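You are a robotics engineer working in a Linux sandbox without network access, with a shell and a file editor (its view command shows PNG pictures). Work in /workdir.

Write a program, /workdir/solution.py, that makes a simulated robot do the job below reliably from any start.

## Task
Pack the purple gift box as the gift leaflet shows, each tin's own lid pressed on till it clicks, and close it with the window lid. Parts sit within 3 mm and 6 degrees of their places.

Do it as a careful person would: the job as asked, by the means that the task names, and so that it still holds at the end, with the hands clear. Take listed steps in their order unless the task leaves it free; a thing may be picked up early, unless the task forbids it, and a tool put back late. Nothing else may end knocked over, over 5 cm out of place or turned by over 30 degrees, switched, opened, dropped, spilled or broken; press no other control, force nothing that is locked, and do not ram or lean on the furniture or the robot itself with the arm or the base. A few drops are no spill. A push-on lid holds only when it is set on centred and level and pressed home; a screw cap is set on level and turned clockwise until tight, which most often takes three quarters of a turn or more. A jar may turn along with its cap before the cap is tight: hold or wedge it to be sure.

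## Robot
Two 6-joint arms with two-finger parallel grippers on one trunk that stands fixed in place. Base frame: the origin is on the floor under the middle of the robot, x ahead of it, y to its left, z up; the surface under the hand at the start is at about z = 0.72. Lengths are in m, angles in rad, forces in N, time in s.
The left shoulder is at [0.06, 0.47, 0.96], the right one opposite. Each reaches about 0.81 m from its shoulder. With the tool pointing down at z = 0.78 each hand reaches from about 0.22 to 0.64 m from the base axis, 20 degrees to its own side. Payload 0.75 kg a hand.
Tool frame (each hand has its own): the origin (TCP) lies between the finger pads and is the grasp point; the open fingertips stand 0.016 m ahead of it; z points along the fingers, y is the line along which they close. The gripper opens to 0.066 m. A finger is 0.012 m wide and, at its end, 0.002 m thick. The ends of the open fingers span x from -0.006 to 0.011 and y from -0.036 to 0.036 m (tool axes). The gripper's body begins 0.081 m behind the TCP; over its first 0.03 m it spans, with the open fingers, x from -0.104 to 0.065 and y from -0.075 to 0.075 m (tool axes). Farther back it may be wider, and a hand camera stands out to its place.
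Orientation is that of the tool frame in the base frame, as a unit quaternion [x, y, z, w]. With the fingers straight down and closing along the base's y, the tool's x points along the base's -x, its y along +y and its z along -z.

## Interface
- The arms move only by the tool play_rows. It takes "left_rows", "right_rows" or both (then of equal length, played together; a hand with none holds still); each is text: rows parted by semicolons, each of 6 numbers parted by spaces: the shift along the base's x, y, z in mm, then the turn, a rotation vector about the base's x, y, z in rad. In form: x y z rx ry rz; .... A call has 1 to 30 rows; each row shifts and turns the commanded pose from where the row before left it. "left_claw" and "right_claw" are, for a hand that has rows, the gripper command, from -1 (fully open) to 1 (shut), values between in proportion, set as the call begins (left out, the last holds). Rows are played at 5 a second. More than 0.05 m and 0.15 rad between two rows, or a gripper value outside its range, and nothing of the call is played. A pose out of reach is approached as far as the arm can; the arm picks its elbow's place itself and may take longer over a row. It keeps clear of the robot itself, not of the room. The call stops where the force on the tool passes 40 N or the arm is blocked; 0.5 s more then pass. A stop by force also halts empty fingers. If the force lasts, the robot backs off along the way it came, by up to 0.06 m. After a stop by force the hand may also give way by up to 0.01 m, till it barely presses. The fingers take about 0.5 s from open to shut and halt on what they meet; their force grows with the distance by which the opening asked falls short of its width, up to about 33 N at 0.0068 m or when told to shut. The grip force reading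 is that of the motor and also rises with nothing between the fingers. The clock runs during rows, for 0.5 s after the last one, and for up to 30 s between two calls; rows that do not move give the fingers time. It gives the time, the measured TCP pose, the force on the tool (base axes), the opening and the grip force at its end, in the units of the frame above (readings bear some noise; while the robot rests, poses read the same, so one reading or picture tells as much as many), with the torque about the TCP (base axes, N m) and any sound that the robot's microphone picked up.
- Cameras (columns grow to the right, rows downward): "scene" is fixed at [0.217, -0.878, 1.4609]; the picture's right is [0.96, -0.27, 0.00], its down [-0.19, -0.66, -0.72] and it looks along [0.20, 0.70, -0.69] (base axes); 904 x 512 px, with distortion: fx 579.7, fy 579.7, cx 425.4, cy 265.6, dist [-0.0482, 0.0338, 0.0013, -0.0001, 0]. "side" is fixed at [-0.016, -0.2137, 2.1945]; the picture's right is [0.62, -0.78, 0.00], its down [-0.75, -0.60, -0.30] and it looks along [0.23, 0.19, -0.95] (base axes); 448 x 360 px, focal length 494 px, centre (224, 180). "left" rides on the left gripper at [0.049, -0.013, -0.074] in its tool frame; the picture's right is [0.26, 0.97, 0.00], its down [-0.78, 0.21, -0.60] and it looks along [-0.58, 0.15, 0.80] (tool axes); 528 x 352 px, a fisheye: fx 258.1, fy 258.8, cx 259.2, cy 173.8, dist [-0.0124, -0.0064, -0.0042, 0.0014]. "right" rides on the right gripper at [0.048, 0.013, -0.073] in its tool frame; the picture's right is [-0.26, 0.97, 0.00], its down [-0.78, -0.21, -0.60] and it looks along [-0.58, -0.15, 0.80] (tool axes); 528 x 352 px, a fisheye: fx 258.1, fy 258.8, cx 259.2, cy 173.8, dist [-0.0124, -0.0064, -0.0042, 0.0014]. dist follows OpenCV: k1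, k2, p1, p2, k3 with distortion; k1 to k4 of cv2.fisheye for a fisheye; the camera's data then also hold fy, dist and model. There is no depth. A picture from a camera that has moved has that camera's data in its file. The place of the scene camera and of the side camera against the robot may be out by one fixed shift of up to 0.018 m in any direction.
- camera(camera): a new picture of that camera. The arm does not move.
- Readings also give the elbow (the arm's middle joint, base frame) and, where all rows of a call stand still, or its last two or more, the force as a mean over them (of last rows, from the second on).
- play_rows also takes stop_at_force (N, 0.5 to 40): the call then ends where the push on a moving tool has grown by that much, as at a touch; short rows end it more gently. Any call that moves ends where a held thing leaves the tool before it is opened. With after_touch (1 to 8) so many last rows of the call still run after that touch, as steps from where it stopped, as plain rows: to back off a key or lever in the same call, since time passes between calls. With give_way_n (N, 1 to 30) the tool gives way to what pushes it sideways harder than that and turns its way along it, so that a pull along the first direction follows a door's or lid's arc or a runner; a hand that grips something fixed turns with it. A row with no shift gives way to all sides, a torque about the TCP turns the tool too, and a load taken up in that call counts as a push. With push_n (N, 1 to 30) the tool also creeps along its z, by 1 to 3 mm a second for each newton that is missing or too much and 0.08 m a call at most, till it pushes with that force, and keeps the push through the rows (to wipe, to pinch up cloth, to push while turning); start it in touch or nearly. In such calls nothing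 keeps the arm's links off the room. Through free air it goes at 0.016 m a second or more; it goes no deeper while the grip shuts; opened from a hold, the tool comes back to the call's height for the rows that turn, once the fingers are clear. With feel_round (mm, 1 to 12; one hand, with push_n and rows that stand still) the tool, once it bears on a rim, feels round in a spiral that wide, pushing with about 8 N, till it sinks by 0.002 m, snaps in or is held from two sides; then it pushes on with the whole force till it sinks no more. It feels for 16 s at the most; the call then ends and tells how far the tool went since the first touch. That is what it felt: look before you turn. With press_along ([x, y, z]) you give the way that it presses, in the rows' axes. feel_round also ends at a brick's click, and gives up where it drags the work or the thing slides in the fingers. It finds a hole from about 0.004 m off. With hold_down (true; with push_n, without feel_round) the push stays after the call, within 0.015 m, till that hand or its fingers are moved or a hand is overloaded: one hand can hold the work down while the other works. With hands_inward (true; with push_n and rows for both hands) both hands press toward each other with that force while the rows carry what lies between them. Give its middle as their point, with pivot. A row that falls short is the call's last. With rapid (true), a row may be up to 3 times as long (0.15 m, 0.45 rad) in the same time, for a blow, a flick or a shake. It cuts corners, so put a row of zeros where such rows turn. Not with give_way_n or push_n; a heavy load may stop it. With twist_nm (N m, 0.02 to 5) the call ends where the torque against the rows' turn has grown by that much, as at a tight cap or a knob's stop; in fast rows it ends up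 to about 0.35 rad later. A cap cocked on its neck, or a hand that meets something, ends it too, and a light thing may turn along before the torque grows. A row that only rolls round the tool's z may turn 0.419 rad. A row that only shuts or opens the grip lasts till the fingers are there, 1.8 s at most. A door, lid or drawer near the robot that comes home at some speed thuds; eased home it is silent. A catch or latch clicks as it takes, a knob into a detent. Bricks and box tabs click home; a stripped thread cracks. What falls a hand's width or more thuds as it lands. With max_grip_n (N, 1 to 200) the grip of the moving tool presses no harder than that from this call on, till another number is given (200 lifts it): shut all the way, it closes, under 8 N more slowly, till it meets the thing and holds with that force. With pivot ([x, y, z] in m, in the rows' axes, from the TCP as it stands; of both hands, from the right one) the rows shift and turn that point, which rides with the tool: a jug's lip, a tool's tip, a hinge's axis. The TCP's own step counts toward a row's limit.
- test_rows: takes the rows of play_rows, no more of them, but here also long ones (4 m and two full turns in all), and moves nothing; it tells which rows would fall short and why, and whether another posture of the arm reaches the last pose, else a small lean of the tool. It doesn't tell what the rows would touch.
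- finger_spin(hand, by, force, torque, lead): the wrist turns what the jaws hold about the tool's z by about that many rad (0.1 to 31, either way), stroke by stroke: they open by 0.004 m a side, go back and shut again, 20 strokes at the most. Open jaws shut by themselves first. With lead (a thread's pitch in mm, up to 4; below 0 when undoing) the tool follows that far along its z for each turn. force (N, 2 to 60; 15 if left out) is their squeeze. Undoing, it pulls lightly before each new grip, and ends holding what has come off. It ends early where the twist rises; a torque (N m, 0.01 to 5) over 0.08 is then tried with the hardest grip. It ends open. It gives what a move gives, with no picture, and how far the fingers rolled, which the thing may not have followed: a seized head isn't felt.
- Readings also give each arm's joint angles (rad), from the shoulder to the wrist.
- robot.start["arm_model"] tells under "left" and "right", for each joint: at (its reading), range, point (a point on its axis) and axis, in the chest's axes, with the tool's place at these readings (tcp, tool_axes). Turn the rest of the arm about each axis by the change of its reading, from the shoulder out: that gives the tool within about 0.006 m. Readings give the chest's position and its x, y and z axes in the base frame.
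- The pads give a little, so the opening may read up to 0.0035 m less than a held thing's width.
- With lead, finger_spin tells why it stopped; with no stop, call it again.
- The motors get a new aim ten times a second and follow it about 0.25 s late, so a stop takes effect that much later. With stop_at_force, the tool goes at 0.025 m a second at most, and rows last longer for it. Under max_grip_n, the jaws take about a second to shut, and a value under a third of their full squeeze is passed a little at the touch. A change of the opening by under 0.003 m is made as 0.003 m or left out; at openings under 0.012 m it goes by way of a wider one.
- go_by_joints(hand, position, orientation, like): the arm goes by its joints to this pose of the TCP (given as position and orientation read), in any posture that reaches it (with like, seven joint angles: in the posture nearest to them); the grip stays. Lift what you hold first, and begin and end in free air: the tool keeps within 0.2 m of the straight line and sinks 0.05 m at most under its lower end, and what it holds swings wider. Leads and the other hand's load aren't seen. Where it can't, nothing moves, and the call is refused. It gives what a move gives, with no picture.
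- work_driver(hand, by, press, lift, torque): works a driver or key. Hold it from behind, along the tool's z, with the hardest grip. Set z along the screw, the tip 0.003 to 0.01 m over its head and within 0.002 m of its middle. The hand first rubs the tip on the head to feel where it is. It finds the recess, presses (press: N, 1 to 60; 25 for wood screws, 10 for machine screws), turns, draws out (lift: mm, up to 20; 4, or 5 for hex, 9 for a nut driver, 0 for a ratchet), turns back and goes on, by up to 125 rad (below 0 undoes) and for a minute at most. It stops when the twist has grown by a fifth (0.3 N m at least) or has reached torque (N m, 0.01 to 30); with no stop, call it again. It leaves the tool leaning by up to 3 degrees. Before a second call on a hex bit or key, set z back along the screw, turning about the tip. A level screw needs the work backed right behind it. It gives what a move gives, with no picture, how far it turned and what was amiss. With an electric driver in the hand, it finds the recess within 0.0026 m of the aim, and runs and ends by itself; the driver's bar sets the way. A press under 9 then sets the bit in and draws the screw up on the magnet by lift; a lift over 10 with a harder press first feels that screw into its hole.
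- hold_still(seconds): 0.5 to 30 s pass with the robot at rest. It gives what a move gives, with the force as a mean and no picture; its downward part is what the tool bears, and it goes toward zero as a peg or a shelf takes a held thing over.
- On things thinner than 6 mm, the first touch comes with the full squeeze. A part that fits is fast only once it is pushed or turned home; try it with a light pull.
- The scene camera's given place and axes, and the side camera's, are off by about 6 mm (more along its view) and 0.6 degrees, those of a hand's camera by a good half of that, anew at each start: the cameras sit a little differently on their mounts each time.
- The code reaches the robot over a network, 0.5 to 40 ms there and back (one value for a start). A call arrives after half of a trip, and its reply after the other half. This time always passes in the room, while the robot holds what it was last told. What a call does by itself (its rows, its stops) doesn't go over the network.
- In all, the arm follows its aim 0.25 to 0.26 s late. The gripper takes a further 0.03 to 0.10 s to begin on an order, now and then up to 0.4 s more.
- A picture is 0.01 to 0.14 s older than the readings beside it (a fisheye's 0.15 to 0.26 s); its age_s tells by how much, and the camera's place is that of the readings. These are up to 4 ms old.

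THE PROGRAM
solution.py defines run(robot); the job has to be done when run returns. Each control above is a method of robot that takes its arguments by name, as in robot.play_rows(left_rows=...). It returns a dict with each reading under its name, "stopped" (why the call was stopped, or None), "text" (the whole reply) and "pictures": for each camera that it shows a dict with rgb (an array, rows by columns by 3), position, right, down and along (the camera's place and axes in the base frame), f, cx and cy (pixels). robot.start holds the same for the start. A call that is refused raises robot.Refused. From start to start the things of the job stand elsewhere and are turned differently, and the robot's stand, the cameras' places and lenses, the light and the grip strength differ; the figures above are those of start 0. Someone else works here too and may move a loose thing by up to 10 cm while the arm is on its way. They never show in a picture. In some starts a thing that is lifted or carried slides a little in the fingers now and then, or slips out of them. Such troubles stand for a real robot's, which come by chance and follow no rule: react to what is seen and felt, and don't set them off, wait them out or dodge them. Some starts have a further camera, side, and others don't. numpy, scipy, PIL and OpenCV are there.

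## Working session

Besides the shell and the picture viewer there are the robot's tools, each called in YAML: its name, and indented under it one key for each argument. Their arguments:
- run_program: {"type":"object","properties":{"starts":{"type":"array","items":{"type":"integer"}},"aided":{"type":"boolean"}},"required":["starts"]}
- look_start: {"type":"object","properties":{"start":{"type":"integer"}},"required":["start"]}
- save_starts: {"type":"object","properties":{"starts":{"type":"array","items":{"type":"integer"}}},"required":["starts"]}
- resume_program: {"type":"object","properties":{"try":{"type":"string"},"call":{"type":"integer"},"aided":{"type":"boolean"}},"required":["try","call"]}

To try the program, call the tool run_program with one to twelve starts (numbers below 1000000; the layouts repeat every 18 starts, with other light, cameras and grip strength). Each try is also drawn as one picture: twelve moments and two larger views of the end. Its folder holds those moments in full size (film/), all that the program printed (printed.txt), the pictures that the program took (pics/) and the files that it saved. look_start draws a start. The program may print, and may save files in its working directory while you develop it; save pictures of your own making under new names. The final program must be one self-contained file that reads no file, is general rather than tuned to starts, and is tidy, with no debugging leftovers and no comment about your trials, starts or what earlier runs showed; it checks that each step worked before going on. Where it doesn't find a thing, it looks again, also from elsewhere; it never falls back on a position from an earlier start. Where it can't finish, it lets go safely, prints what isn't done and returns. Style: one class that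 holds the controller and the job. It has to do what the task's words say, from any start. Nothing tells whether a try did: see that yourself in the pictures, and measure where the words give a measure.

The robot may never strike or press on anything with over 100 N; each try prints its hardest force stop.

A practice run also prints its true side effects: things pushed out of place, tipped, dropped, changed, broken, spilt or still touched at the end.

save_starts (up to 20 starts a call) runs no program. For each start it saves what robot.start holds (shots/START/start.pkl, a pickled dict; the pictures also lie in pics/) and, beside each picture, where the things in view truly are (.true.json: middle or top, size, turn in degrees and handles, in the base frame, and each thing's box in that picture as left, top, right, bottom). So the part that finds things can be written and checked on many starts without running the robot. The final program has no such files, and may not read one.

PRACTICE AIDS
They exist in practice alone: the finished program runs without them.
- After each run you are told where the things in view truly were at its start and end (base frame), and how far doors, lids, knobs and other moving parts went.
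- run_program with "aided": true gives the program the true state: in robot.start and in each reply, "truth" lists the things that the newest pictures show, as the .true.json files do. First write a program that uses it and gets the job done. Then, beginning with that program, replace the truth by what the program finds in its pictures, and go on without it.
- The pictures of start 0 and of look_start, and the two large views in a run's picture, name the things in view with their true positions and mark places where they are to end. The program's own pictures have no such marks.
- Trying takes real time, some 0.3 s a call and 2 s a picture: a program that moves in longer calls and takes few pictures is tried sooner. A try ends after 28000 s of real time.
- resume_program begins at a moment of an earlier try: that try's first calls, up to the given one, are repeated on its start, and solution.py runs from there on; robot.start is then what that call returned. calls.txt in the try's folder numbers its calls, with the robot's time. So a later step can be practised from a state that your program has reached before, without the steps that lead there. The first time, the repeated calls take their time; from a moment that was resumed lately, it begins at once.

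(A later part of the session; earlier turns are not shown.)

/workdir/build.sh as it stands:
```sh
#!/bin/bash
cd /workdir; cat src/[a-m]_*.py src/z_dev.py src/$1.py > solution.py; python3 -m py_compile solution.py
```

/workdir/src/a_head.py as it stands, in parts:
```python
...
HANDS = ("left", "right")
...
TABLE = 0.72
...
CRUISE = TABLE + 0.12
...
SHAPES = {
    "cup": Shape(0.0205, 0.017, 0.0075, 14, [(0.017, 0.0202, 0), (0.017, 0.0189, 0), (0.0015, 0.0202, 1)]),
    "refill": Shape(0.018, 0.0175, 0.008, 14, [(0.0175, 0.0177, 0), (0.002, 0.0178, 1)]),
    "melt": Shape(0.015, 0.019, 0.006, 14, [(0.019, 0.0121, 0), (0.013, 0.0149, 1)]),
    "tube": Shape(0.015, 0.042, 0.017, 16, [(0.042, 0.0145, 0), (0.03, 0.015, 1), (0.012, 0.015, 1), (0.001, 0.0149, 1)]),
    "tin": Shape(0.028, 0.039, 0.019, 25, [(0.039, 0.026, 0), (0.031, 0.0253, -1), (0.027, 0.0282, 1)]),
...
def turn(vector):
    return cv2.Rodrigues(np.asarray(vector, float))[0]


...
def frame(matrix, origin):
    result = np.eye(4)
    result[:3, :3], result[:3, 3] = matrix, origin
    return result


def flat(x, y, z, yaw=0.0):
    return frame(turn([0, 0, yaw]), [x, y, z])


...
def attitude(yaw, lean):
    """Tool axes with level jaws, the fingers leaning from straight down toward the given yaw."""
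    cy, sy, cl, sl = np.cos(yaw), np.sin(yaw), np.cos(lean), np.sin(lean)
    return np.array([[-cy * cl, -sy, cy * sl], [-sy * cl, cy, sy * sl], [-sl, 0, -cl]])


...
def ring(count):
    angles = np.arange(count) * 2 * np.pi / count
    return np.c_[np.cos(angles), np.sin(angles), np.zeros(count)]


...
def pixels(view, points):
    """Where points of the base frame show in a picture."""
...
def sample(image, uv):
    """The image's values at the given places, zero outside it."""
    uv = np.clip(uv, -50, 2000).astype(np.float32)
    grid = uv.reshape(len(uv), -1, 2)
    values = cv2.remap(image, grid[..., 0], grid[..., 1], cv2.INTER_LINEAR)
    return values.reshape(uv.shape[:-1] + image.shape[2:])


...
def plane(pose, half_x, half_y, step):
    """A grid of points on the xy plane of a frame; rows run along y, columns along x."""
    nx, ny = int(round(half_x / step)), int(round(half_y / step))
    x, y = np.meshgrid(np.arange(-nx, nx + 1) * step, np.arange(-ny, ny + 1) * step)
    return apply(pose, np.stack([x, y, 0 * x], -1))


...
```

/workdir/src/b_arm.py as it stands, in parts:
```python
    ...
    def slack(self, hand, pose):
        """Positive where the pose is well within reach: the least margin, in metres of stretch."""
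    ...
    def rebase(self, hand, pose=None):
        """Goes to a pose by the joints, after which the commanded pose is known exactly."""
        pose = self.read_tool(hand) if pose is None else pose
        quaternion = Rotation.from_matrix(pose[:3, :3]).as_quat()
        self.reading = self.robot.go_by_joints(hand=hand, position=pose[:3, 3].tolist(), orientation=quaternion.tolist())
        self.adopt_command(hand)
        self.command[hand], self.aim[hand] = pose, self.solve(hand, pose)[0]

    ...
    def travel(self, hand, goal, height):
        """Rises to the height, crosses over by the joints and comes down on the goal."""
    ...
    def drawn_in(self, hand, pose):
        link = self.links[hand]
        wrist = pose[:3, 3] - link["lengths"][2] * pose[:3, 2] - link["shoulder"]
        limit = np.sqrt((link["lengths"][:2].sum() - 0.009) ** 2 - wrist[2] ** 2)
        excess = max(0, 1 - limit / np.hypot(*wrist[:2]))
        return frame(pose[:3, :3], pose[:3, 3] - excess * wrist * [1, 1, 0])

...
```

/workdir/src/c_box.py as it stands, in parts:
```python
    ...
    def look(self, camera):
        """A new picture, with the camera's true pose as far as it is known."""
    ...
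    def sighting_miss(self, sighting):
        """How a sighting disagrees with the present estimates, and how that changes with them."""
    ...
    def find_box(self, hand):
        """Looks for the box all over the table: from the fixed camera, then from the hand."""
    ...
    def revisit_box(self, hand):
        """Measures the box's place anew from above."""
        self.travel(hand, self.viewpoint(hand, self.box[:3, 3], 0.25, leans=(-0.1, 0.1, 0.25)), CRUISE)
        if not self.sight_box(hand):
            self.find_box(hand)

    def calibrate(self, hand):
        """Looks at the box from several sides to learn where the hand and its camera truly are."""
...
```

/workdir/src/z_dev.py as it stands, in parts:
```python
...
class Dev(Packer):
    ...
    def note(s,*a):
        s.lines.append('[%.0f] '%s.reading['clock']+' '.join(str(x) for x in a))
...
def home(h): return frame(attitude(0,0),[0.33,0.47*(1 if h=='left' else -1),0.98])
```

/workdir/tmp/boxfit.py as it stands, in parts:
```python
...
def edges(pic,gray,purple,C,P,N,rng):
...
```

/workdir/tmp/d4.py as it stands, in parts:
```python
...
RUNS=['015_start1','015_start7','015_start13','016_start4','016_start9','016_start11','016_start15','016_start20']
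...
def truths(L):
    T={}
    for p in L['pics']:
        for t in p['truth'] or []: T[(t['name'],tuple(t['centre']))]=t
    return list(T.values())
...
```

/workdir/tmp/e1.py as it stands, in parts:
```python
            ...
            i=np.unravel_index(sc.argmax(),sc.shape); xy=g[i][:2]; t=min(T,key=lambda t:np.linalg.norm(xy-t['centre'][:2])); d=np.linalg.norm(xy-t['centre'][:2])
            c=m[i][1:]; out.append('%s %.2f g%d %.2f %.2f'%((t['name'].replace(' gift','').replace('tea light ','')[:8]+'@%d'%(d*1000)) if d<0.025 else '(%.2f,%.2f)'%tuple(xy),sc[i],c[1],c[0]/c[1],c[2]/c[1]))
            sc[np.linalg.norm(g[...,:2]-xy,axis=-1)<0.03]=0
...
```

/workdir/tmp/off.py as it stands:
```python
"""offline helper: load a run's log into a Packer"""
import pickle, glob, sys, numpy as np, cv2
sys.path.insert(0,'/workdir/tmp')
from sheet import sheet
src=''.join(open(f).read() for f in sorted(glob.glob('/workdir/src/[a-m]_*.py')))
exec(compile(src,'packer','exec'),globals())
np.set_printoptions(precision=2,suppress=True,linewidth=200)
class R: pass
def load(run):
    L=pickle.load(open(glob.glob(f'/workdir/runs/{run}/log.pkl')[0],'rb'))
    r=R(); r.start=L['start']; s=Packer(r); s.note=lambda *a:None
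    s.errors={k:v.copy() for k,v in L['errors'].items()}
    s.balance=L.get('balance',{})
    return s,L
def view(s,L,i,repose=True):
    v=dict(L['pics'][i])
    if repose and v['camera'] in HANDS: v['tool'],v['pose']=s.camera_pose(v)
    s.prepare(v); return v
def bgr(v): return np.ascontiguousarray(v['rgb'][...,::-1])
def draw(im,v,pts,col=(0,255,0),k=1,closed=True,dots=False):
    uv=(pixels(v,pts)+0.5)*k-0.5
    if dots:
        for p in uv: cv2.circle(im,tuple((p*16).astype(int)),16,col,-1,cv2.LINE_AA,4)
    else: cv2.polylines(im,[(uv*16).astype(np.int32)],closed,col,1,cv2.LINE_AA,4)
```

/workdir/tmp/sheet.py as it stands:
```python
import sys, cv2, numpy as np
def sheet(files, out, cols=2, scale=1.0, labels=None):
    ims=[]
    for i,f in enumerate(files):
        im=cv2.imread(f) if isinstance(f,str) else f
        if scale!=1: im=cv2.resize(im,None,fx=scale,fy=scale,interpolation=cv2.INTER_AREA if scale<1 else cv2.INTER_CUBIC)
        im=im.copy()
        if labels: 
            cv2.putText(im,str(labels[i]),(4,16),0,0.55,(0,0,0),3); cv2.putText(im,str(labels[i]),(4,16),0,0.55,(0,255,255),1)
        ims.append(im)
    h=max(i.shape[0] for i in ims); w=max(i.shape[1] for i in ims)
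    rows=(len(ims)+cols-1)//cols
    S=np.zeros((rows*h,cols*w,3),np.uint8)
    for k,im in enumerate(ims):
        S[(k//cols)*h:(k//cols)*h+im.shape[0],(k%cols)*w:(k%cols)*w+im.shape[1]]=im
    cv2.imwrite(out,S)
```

```bash
cd /workdir/tmp && cat > e2.py <<'EOF'
from off import *
from d4 import RUNS,truths,kind_of
import time
STEP=0.002
def fused(s,V,shape,foot):
    full=plane(flat(0.51,0,TABLE+foot+shape.height),0.36,0.63,STEP)
    spots=plane(np.eye(4),0.033,0.033,STEP); rad=np.linalg.norm(spots,axis=2); ang=2*np.arctan2(spots[...,1],spots[...,0])
    rim=np.exp(-((rad-shape.edges[0][1])/0.0013)**2); rim/=rim.sum(); disc=(rad<0.75*shape.edges[0][1]).astype(float); disc/=disc.sum()
    acc=np.zeros(full.shape[:2]+(5,),np.float32)
    for v in V:
        near=np.abs(full[...,:2]-v['pose'][:2,3]).max(-1)<0.35; rows,cols=np.where(near.any(1))[0],np.where(near.any(0))[0]
        win=np.s_[rows[0]:rows[-1]+1,cols[0]:cols[-1]+1]; grid=full[win]
        uv=pixels(v,grid); im=sample(v['smooth'],uv); free=sample(v['free'],uv).astype(np.float32)
        dx, dy = cv2.Sobel(im, -1, 1, 0) / 4, cv2.Sobel(im, -1, 0, 1) / 4
        field = np.dstack([(dx * dx - dy * dy).sum(2), (2 * dx * dy).sum(2)]); size = np.linalg.norm(field, axis=2, keepdims=True) + 1e-6
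        f= field / size * np.sqrt(size) / (np.sqrt(size) + 25)
        sc=cv2.filter2D(f[...,0],-1,rim*np.cos(ang))+cv2.filter2D(f[...,1],-1,rim*np.sin(ang))
        d=v['pose'][:3,3]-grid; w=np.clip((d[...,2]/np.linalg.norm(d,axis=-1)-0.65)*5,0,1)*(cv2.filter2D(free,-1,rim)>0.98)
        acc[win]+=np.dstack([sc,cv2.filter2D(im,-1,disc),np.ones_like(sc)])*w[...,None]
    return full,acc[...,:4]/np.maximum(acc[...,4:],0.3),acc[...,4]
for run in RUNS[int(sys.argv[1]):int(sys.argv[2])]:
    s,L=load(run); V=[view(s,L,i) for i,p in enumerate(L['pics']) if p['tag']=='survey']; T=truths(L); print('==',run); t0=time.time()
    for k,sh in SHAPES.items():
        if k not in sys.argv[3]: continue
        g,m,w=fused(s,V,sh,0.001); g,m2,w=fused(s,V,sh,0.006); m=np.where(m[...,:1]>m2[...,:1],m,m2); sc=m[...,0].copy(); out=[]
        sc[(m[...,1]>1.15*m[...,2])&(m[...,3]>1.15*m[...,2])]=0
        for n in range({'cup':5,'refill':5,'melt':4,'tube':2,'tin':5,'lid':5}[k]):
            i=np.unravel_index(sc.argmax(),sc.shape); xy=g[i][:2]; t=min(T,key=lambda t:np.linalg.norm(xy-t['centre'][:2])); d=np.linalg.norm(xy-t['centre'][:2])
            c=m[i][1:]; out.append('%s %.2f g%d %.2f %.2f n%.0f'%((t['name'].replace(' gift','').replace('tea light ','')[:6]+'@%d'%(d*1000)) if d<0.025 else '(%.2f,%.2f)'%tuple(xy),sc[i],c[1],c[0]/c[1],c[2]/c[1],w[i]))
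            sc[np.linalg.norm(g[...,:2]-xy,axis=-1)<0.03]=0
        print(k,' | '.join(out))
    print(time.time()-t0)
EOF
python3 e2.py 0 4 tin,lid & python3 e2.py 4 8 tin,lid > o2.txt; wait; cat o2.txt
```

```text
== 015_start1
tin gold c@3 0.72 g213 1.04 0.89 n1 | black @3 0.71 g210 1.05 0.89 n2 | (0.43,-0.25) 0.67 g164 1.04 0.90 n1 | silver@1 0.66 g250 0.99 0.97 n3 | (0.35,-0.26) 0.43 g186 1.13 0.64 n2
lid (0.44,-0.26) 0.72 g159 1.04 0.89 n1 | gold c@7 0.70 g211 1.05 0.88 n1 | black @5 0.68 g208 1.05 0.89 n2 | (0.35,-0.26) 0.62 g182 1.13 0.56 n2 | (0.55,-0.25) 0.59 g85 1.03 0.95 n2
3.2974092960357666
== 015_start7
tin black @7 0.74 g226 1.00 0.91 n2 | gold c@6 0.72 g251 0.96 0.95 n1 | silver@10 0.64 g229 1.01 0.93 n1 | (0.70,-0.34) 0.54 g87 1.04 0.93 n2 | (0.60,-0.37) 0.52 g221 1.01 0.95 n3
lid (0.60,-0.37) 0.74 g213 1.01 0.93 n3 | (0.51,-0.34) 0.70 g199 1.10 0.59 n4 | gold c@20 0.68 g232 1.01 0.91 n2 | silver@21 0.65 g226 1.01 0.93 n1 | black @9 0.54 g216 1.00 0.91 n2
3.045030355453491
== 015_start13
tin black @5 0.73 g207 1.05 0.89 n1 | gold c@3 0.72 g247 1.02 0.96 n3 | (0.44,-0.25) 0.69 g152 1.05 0.89 n1 | silver@4 0.67 g250 1.02 0.97 n3 | (0.33,-0.23) 0.61 g139 1.24 0.38 n1
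lid (0.33,-0.25) 0.72 g181 1.16 0.53 n2 | (0.44,-0.26) 0.71 g153 1.05 0.89 n1 | black @8 0.69 g203 1.05 0.89 n1 | (0.55,-0.24) 0.60 g89 1.03 0.95 n2 | gold c@9 0.46 g218 1.05 0.91 n3
2.9549412727355957
== 016_start4
tin black @2 0.72 g227 1.02 0.91 n3 | gold c@1 0.62 g137 1.06 0.85 n1 | (0.72,-0.30) 0.58 g70 1.05 0.93 n2 | silver@2 0.55 g191 1.06 0.88 n3 | (0.54,-0.31) 0.37 g202 1.02 0.94 n3
lid (0.54,-0.30) 0.70 g189 1.01 0.92 n4 | (0.45,-0.30) 0.65 g151 1.17 0.49 n3 | gold c@9 0.63 g136 1.06 0.85 n1 | (0.73,-0.29) 0.58 g70 1.06 0.93 n2 | silver@9 0.53 g190 1.06 0.88 n3
3.0592153072357178
== 016_start9
tin black @1 0.67 g133 1.04 0.86 n1 | (0.64,-0.25) 0.67 g89 1.02 0.95 n1 | silver@1 0.60 g173 1.03 0.88 n3 | gold c@4 0.60 g146 1.05 0.85 n1 | (0.33,-0.09) 0.42 g96 1.26 1.15 n1
lid black @6 0.77 g135 1.04 0.86 n1 | (0.49,-0.35) 0.71 g175 1.01 0.92 n4 | (0.39,-0.36) 0.66 g151 1.14 0.55 n3 | gold c@15 0.61 g146 1.05 0.85 n1 | (0.65,-0.24) 0.61 g91 1.02 0.95 n1
3.0946719646453857
== 016_start11
tin black @9 0.74 g199 1.03 0.91 n2 | silver@10 0.65 g236 1.01 0.93 n1 | gold c@9 0.63 g169 1.06 0.87 n2 | (0.72,-0.28) 0.60 g52 1.07 0.91 n0 | (0.61,-0.33) 0.54 g215 1.02 0.96 n3
lid (0.62,-0.33) 0.71 g209 1.02 0.95 n3 | (0.70,-0.48) 0.68 g230 1.01 0.93 n1 | (0.51,-0.35) 0.64 g169 1.13 0.59 n4 | (0.74,-0.27) 0.63 g54 1.07 0.91 n1 | gold c@10 0.61 g169 1.06 0.87 n2
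3.0161242485046387
== 016_start15
tin black @9 0.74 g172 1.05 0.88 n1 | (0.63,-0.22) 0.72 g109 1.03 0.96 n1 | gold c@12 0.68 g166 1.05 0.87 n1 | silver@13 0.59 g213 1.03 0.92 n2 | (0.29,0.30) 0.52 g45 2.93 0.86 n1
lid black @21 0.77 g171 1.05 0.88 n1 | (0.48,-0.38) 0.73 g206 1.03 0.94 n3 | (0.39,-0.37) 0.70 g185 1.13 0.58 n3 | (0.47,-0.51) 0.65 g168 1.05 0.87 n1 | (0.64,-0.20) 0.61 g106 1.03 0.96 n2
3.4257287979125977
== 016_start20
tin gold c@4 0.72 g245 1.02 0.93 n2 | black @6 0.72 g220 1.04 0.90 n3 | silver@1 0.53 g232 1.03 0.91 n3 | (0.63,-0.21) 0.45 g102 0.97 0.90 n2 | red cu@16 0.42 g56 2.57 0.89 n1
lid (0.50,-0.25) 0.73 g192 1.03 0.92 n4 | (0.41,-0.24) 0.65 g175 1.14 0.57 n3 | (0.63,-0.20) 0.60 g67 1.05 0.92 n2 | black @10 0.56 g216 1.03 0.90 n3 | gold c@5 0.48 g214 1.05 0.88 n3
3.0465893745422363
```

```bash
cd /workdir/tmp && cat > e3.py <<'EOF'
from off import *
from d4 import RUNS,truths,kind_of
ims=[]
for run in RUNS:
    s,L=load(run); V=[view(s,L,i) for i,p in enumerate(L['pics']) if p['tag']=='survey']; T=truths(L)
    for n in ('gold','black','silver'):
        t=[t for t in T if t['name'].startswith(n)][0]; c=np.array(t['centre']); opts=[]
        for v in V:
            uv=pixels(v,c); d=v['pose'][:3,3]-c; ang=np.arccos(d[2]/np.linalg.norm(d))
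            if sample(v['free'],pixels(v,c+ring(12)*0.03)[None]).all(): opts.append((abs(ang-0.6),len(opts),uv,v,ang))
        for o in (sorted(opts)+sorted(opts))[:2]:
            im=cv2.getRectSubPix(np.clip(o[3]['smooth'],0,255).astype(np.uint8),(64,64),tuple(o[2].astype(float)))[...,::-1]; ims.append(cv2.resize(im,None,fx=2.4,fy=2.4,interpolation=cv2.INTER_CUBIC))
sheet(ims,'a.png',12)
s,L=load(RUNS[0]); v=view(s,L,33); cv2.imwrite('b.png',np.clip(v['smooth'][...,::-1]*(0.5+0.5*v['free'][...,None]),0,255))
EOF
python3 e3.py
```

```text
[ WARN:0@1.037] global loadsave.cpp:1063 imwrite_ Unsupported depth image for selected encoder is fallbacked to CV_8U.
```

View /workdir/tmp/a.png

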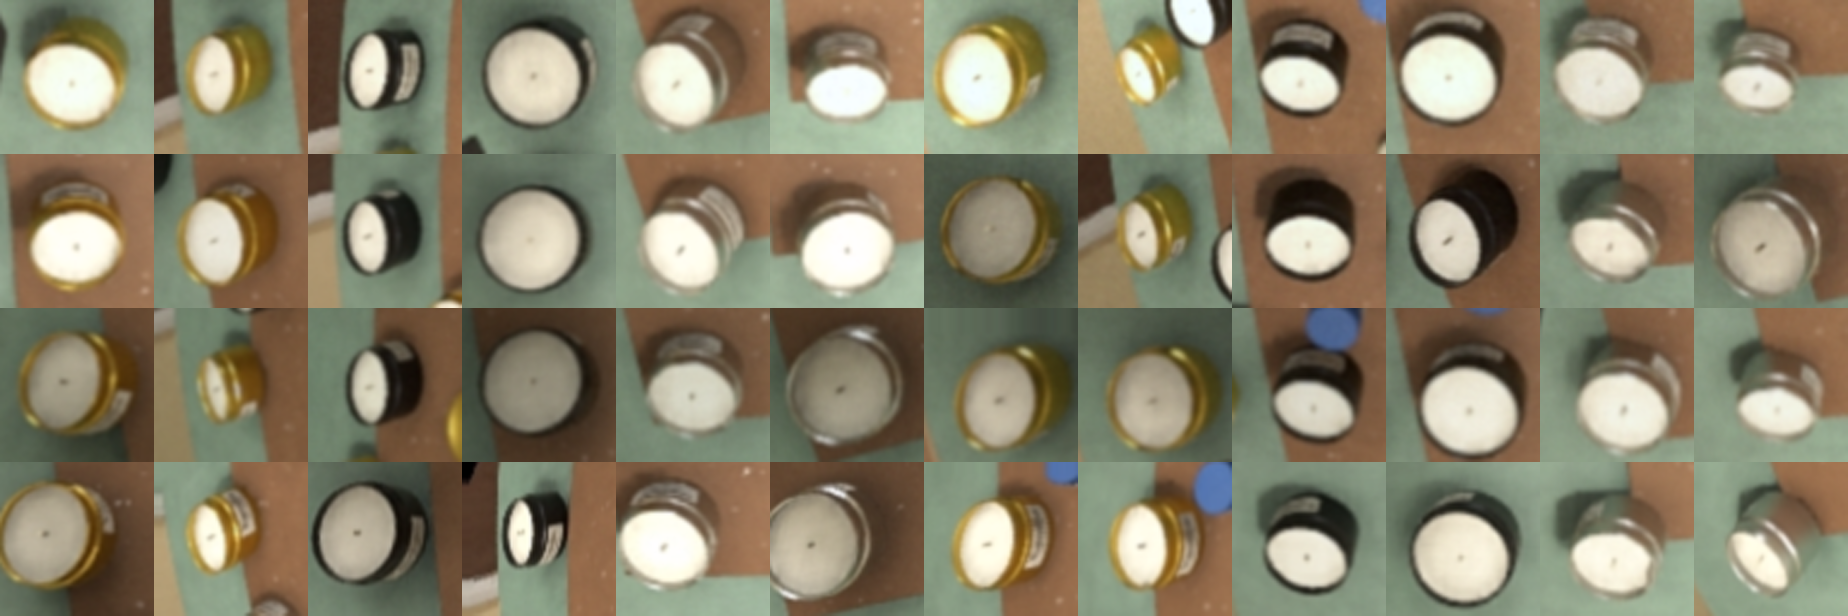

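View /workdir/tmp/b.png

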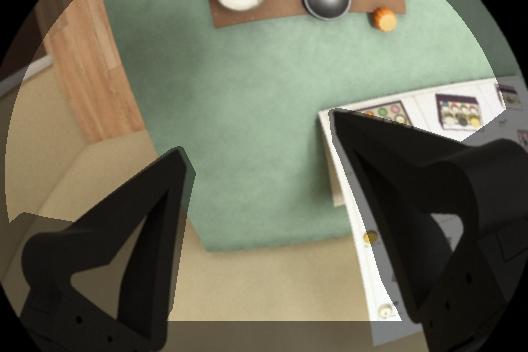

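```bash
cd /workdir/tmp && cat > e4.py <<'EOF'
from off import *
s,L=load('015_start1'); base={h:view(s,L,[i for i,p in enumerate(L['pics']) if p['camera']==h][-1]) for h in HANDS}
def cover(poses):
    grid=plane(flat(0.48,0,TABLE+0.03,-np.pi/2)@frame(turn([np.pi,0,0]),[0,0,0]),0.6,0.32,0.005)
    n=np.zeros(grid.shape[:2]); m1=np.zeros(grid.shape[:2]+(2,)); m2=n.copy()
    for h,G in poses:
        v=dict(base[h]); v['pose']=G@v['mount']; fr=cv2.erode(v['free'],np.ones((41,41)),borderValue=0)
        d=v['pose'][:3,3]-grid; w=np.clip((d[...,2]/np.linalg.norm(d,axis=-1)-0.65)*5,0,1)*sample(fr,pixels(v,grid)); sl=d[...,:2]/d[...,2:]
        n+=w; m1+=w[...,None]*sl; m2+=w*(sl**2).sum(-1)
    sd=np.sqrt(np.maximum(m2/np.maximum(n,1e-6)-((m1/np.maximum(n,1e-6)[...,None])**2).sum(-1),0))
    return [cv2.applyColorMap(np.uint8(np.clip(x,0,1)*255),cv2.COLORMAP_JET) for x in (n/6,sd/0.4)]
def pat(spots,z):
    out=[]
    for h in HANDS:
        sg=1 if h=='left' else -1
        for x,y,yaw,lean in spots:
            G=s.drawn_in(h,frame(attitude(sg*yaw,lean),[x,sg*y,z])); out.append((h,G))
            if h=='left': print(G[:2,3],'%.3f'%s.slack(h,G),end=' | ')
    print()
    return out
ims=[]
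ims+=cover([(p['camera'],p['tool']) for p in L['pics'] if p['tag']=='survey'])
ims+=cover(pat([(x,y,0,-.25) for x in(.3,.42,.54) for y in (.12,.3,.48)],1.0))
ims+=cover(pat([(x,y,0,l) for x,l in((.28,-.3),(.38,-.3),(.48,-.2),(.58,0)) for y in (.14,.3,.46)],1.0))
ims+=cover(pat([(x,y,0,l) for x,l in((.3,-.3),(.42,-.25),(.52,-.1),(.62,0.1)) for y in (.1,.28,.46)],1.02))
sheet(ims,'a.png',2,2.5)
EOF
python3 e4.py
```

```text
[0.3  0.12] 0.087 | [0.3 0.3] 0.113 | [0.3  0.48] 0.108 | [0.42 0.12] 0.011 | [0.42 0.3 ] 0.087 | [0.42 0.48] 0.093 | [0.47 0.17] 0.001 | [0.53 0.3 ] 0.001 | [0.54 0.48] 0.019 | 
[0.28 0.14] 0.100 | [0.28 0.3 ] 0.107 | [0.28 0.46] 0.100 | [0.38 0.14] 0.045 | [0.38 0.3 ] 0.089 | [0.38 0.46] 0.092 | [0.47 0.15] 0.001 | [0.48 0.3 ] 0.054 | [0.48 0.46] 0.081 | [0.52 0.18] 0.001 | [0.58 0.3 ] 0.001 | [0.58 0.46] 0.025 | 
[0.3 0.1] 0.060 | [0.3  0.28] 0.092 | [0.3  0.46] 0.087 | [0.41 0.11] 0.001 | [0.42 0.28] 0.072 | [0.42 0.46] 0.081 | [0.47 0.14] 0.001 | [0.52 0.28] 0.020 | [0.52 0.46] 0.052 | [0.52 0.17] 0.001 | [0.59 0.29] 0.001 | [0.62 0.46] 0.001 | 
```

View /workdir/tmp/a.png

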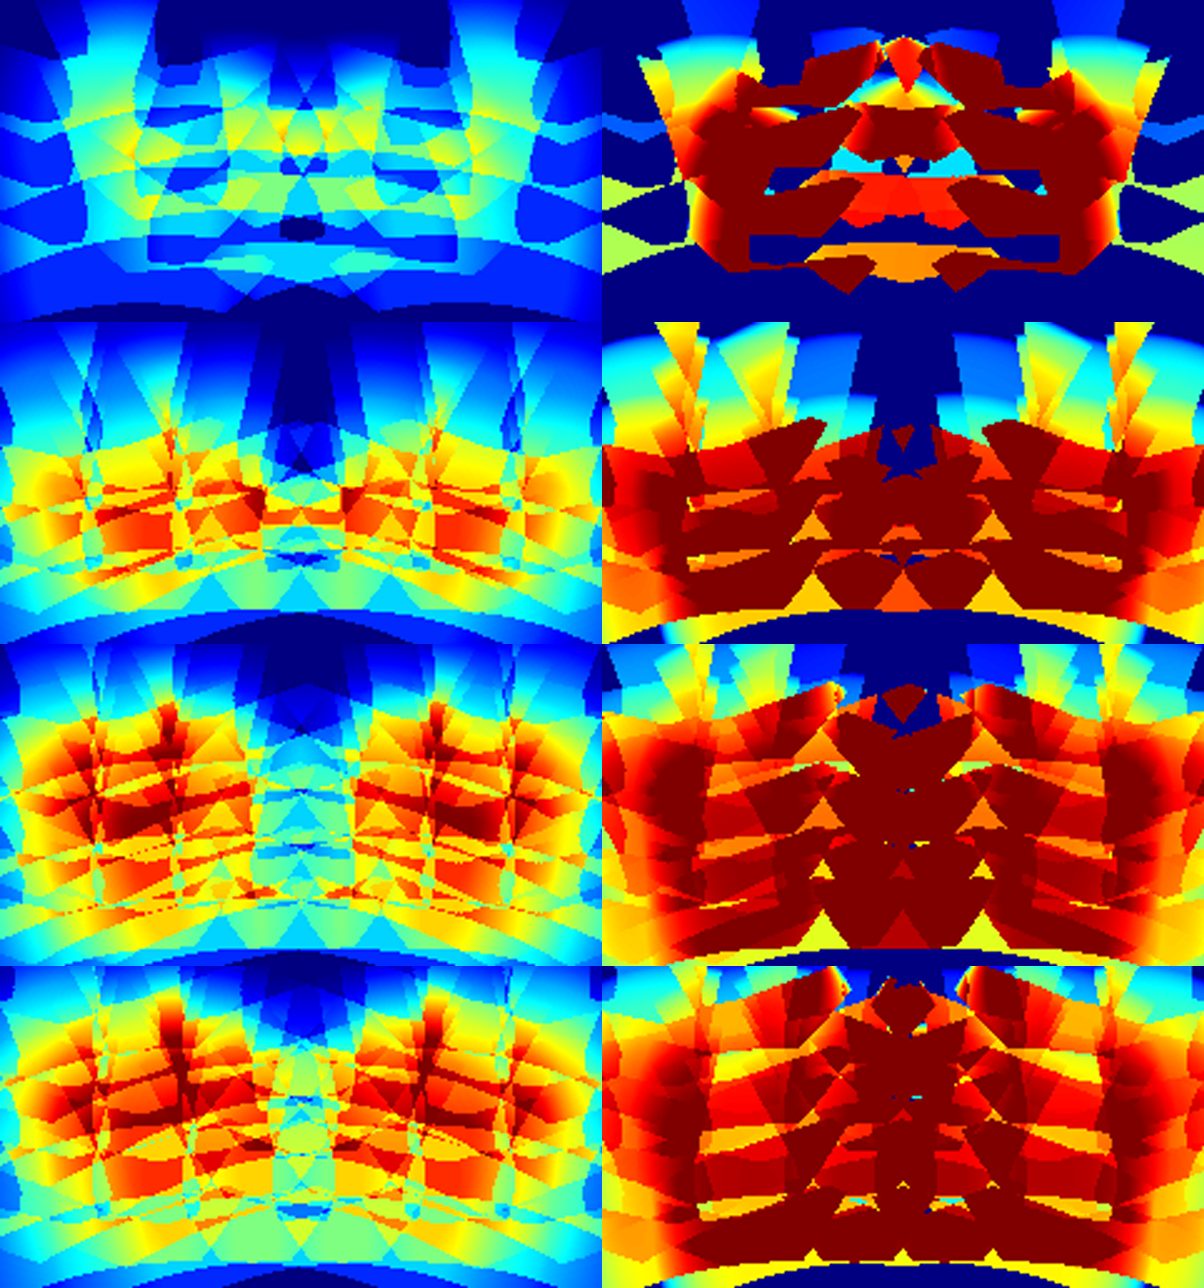

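```bash
cd /workdir && cat > src/x9.py <<'EOF'
def job(s):
    s.rebase('left',home('left')); s.rebase('right',home('right'))
    s.tag='home'; s.look('left'); s.look('right')
    for h in ('right','left'):
        s.tag='calib'
        if s.box is None: s.find_box(h)
        else: s.revisit_box(h)
        s.calibrate(h); s.note('errors',s.errors[h]*1000,[round(float(np.linalg.norm(s.sighting_miss(x)[0])),1) for x in s.sightings if x['camera']==h], np.array(s.places)*1000)
        s.tag='survey'; side=1 if h=='left' else -1
        rows=((0.3,-0.3),(0.42,-0.25),(0.52,-0.1),(0.62,0.1))
        for y,order in ((0.1,-1),(0.28,1),(0.46,-1)):
            for x,lean in rows[::order]:
                s.travel(h,s.drawn_in(h,frame(attitude(0,lean),[x,side*y,1.02])),CRUISE); s.look(h)
EOF
./build.sh x9
```

```text
(no output)
```

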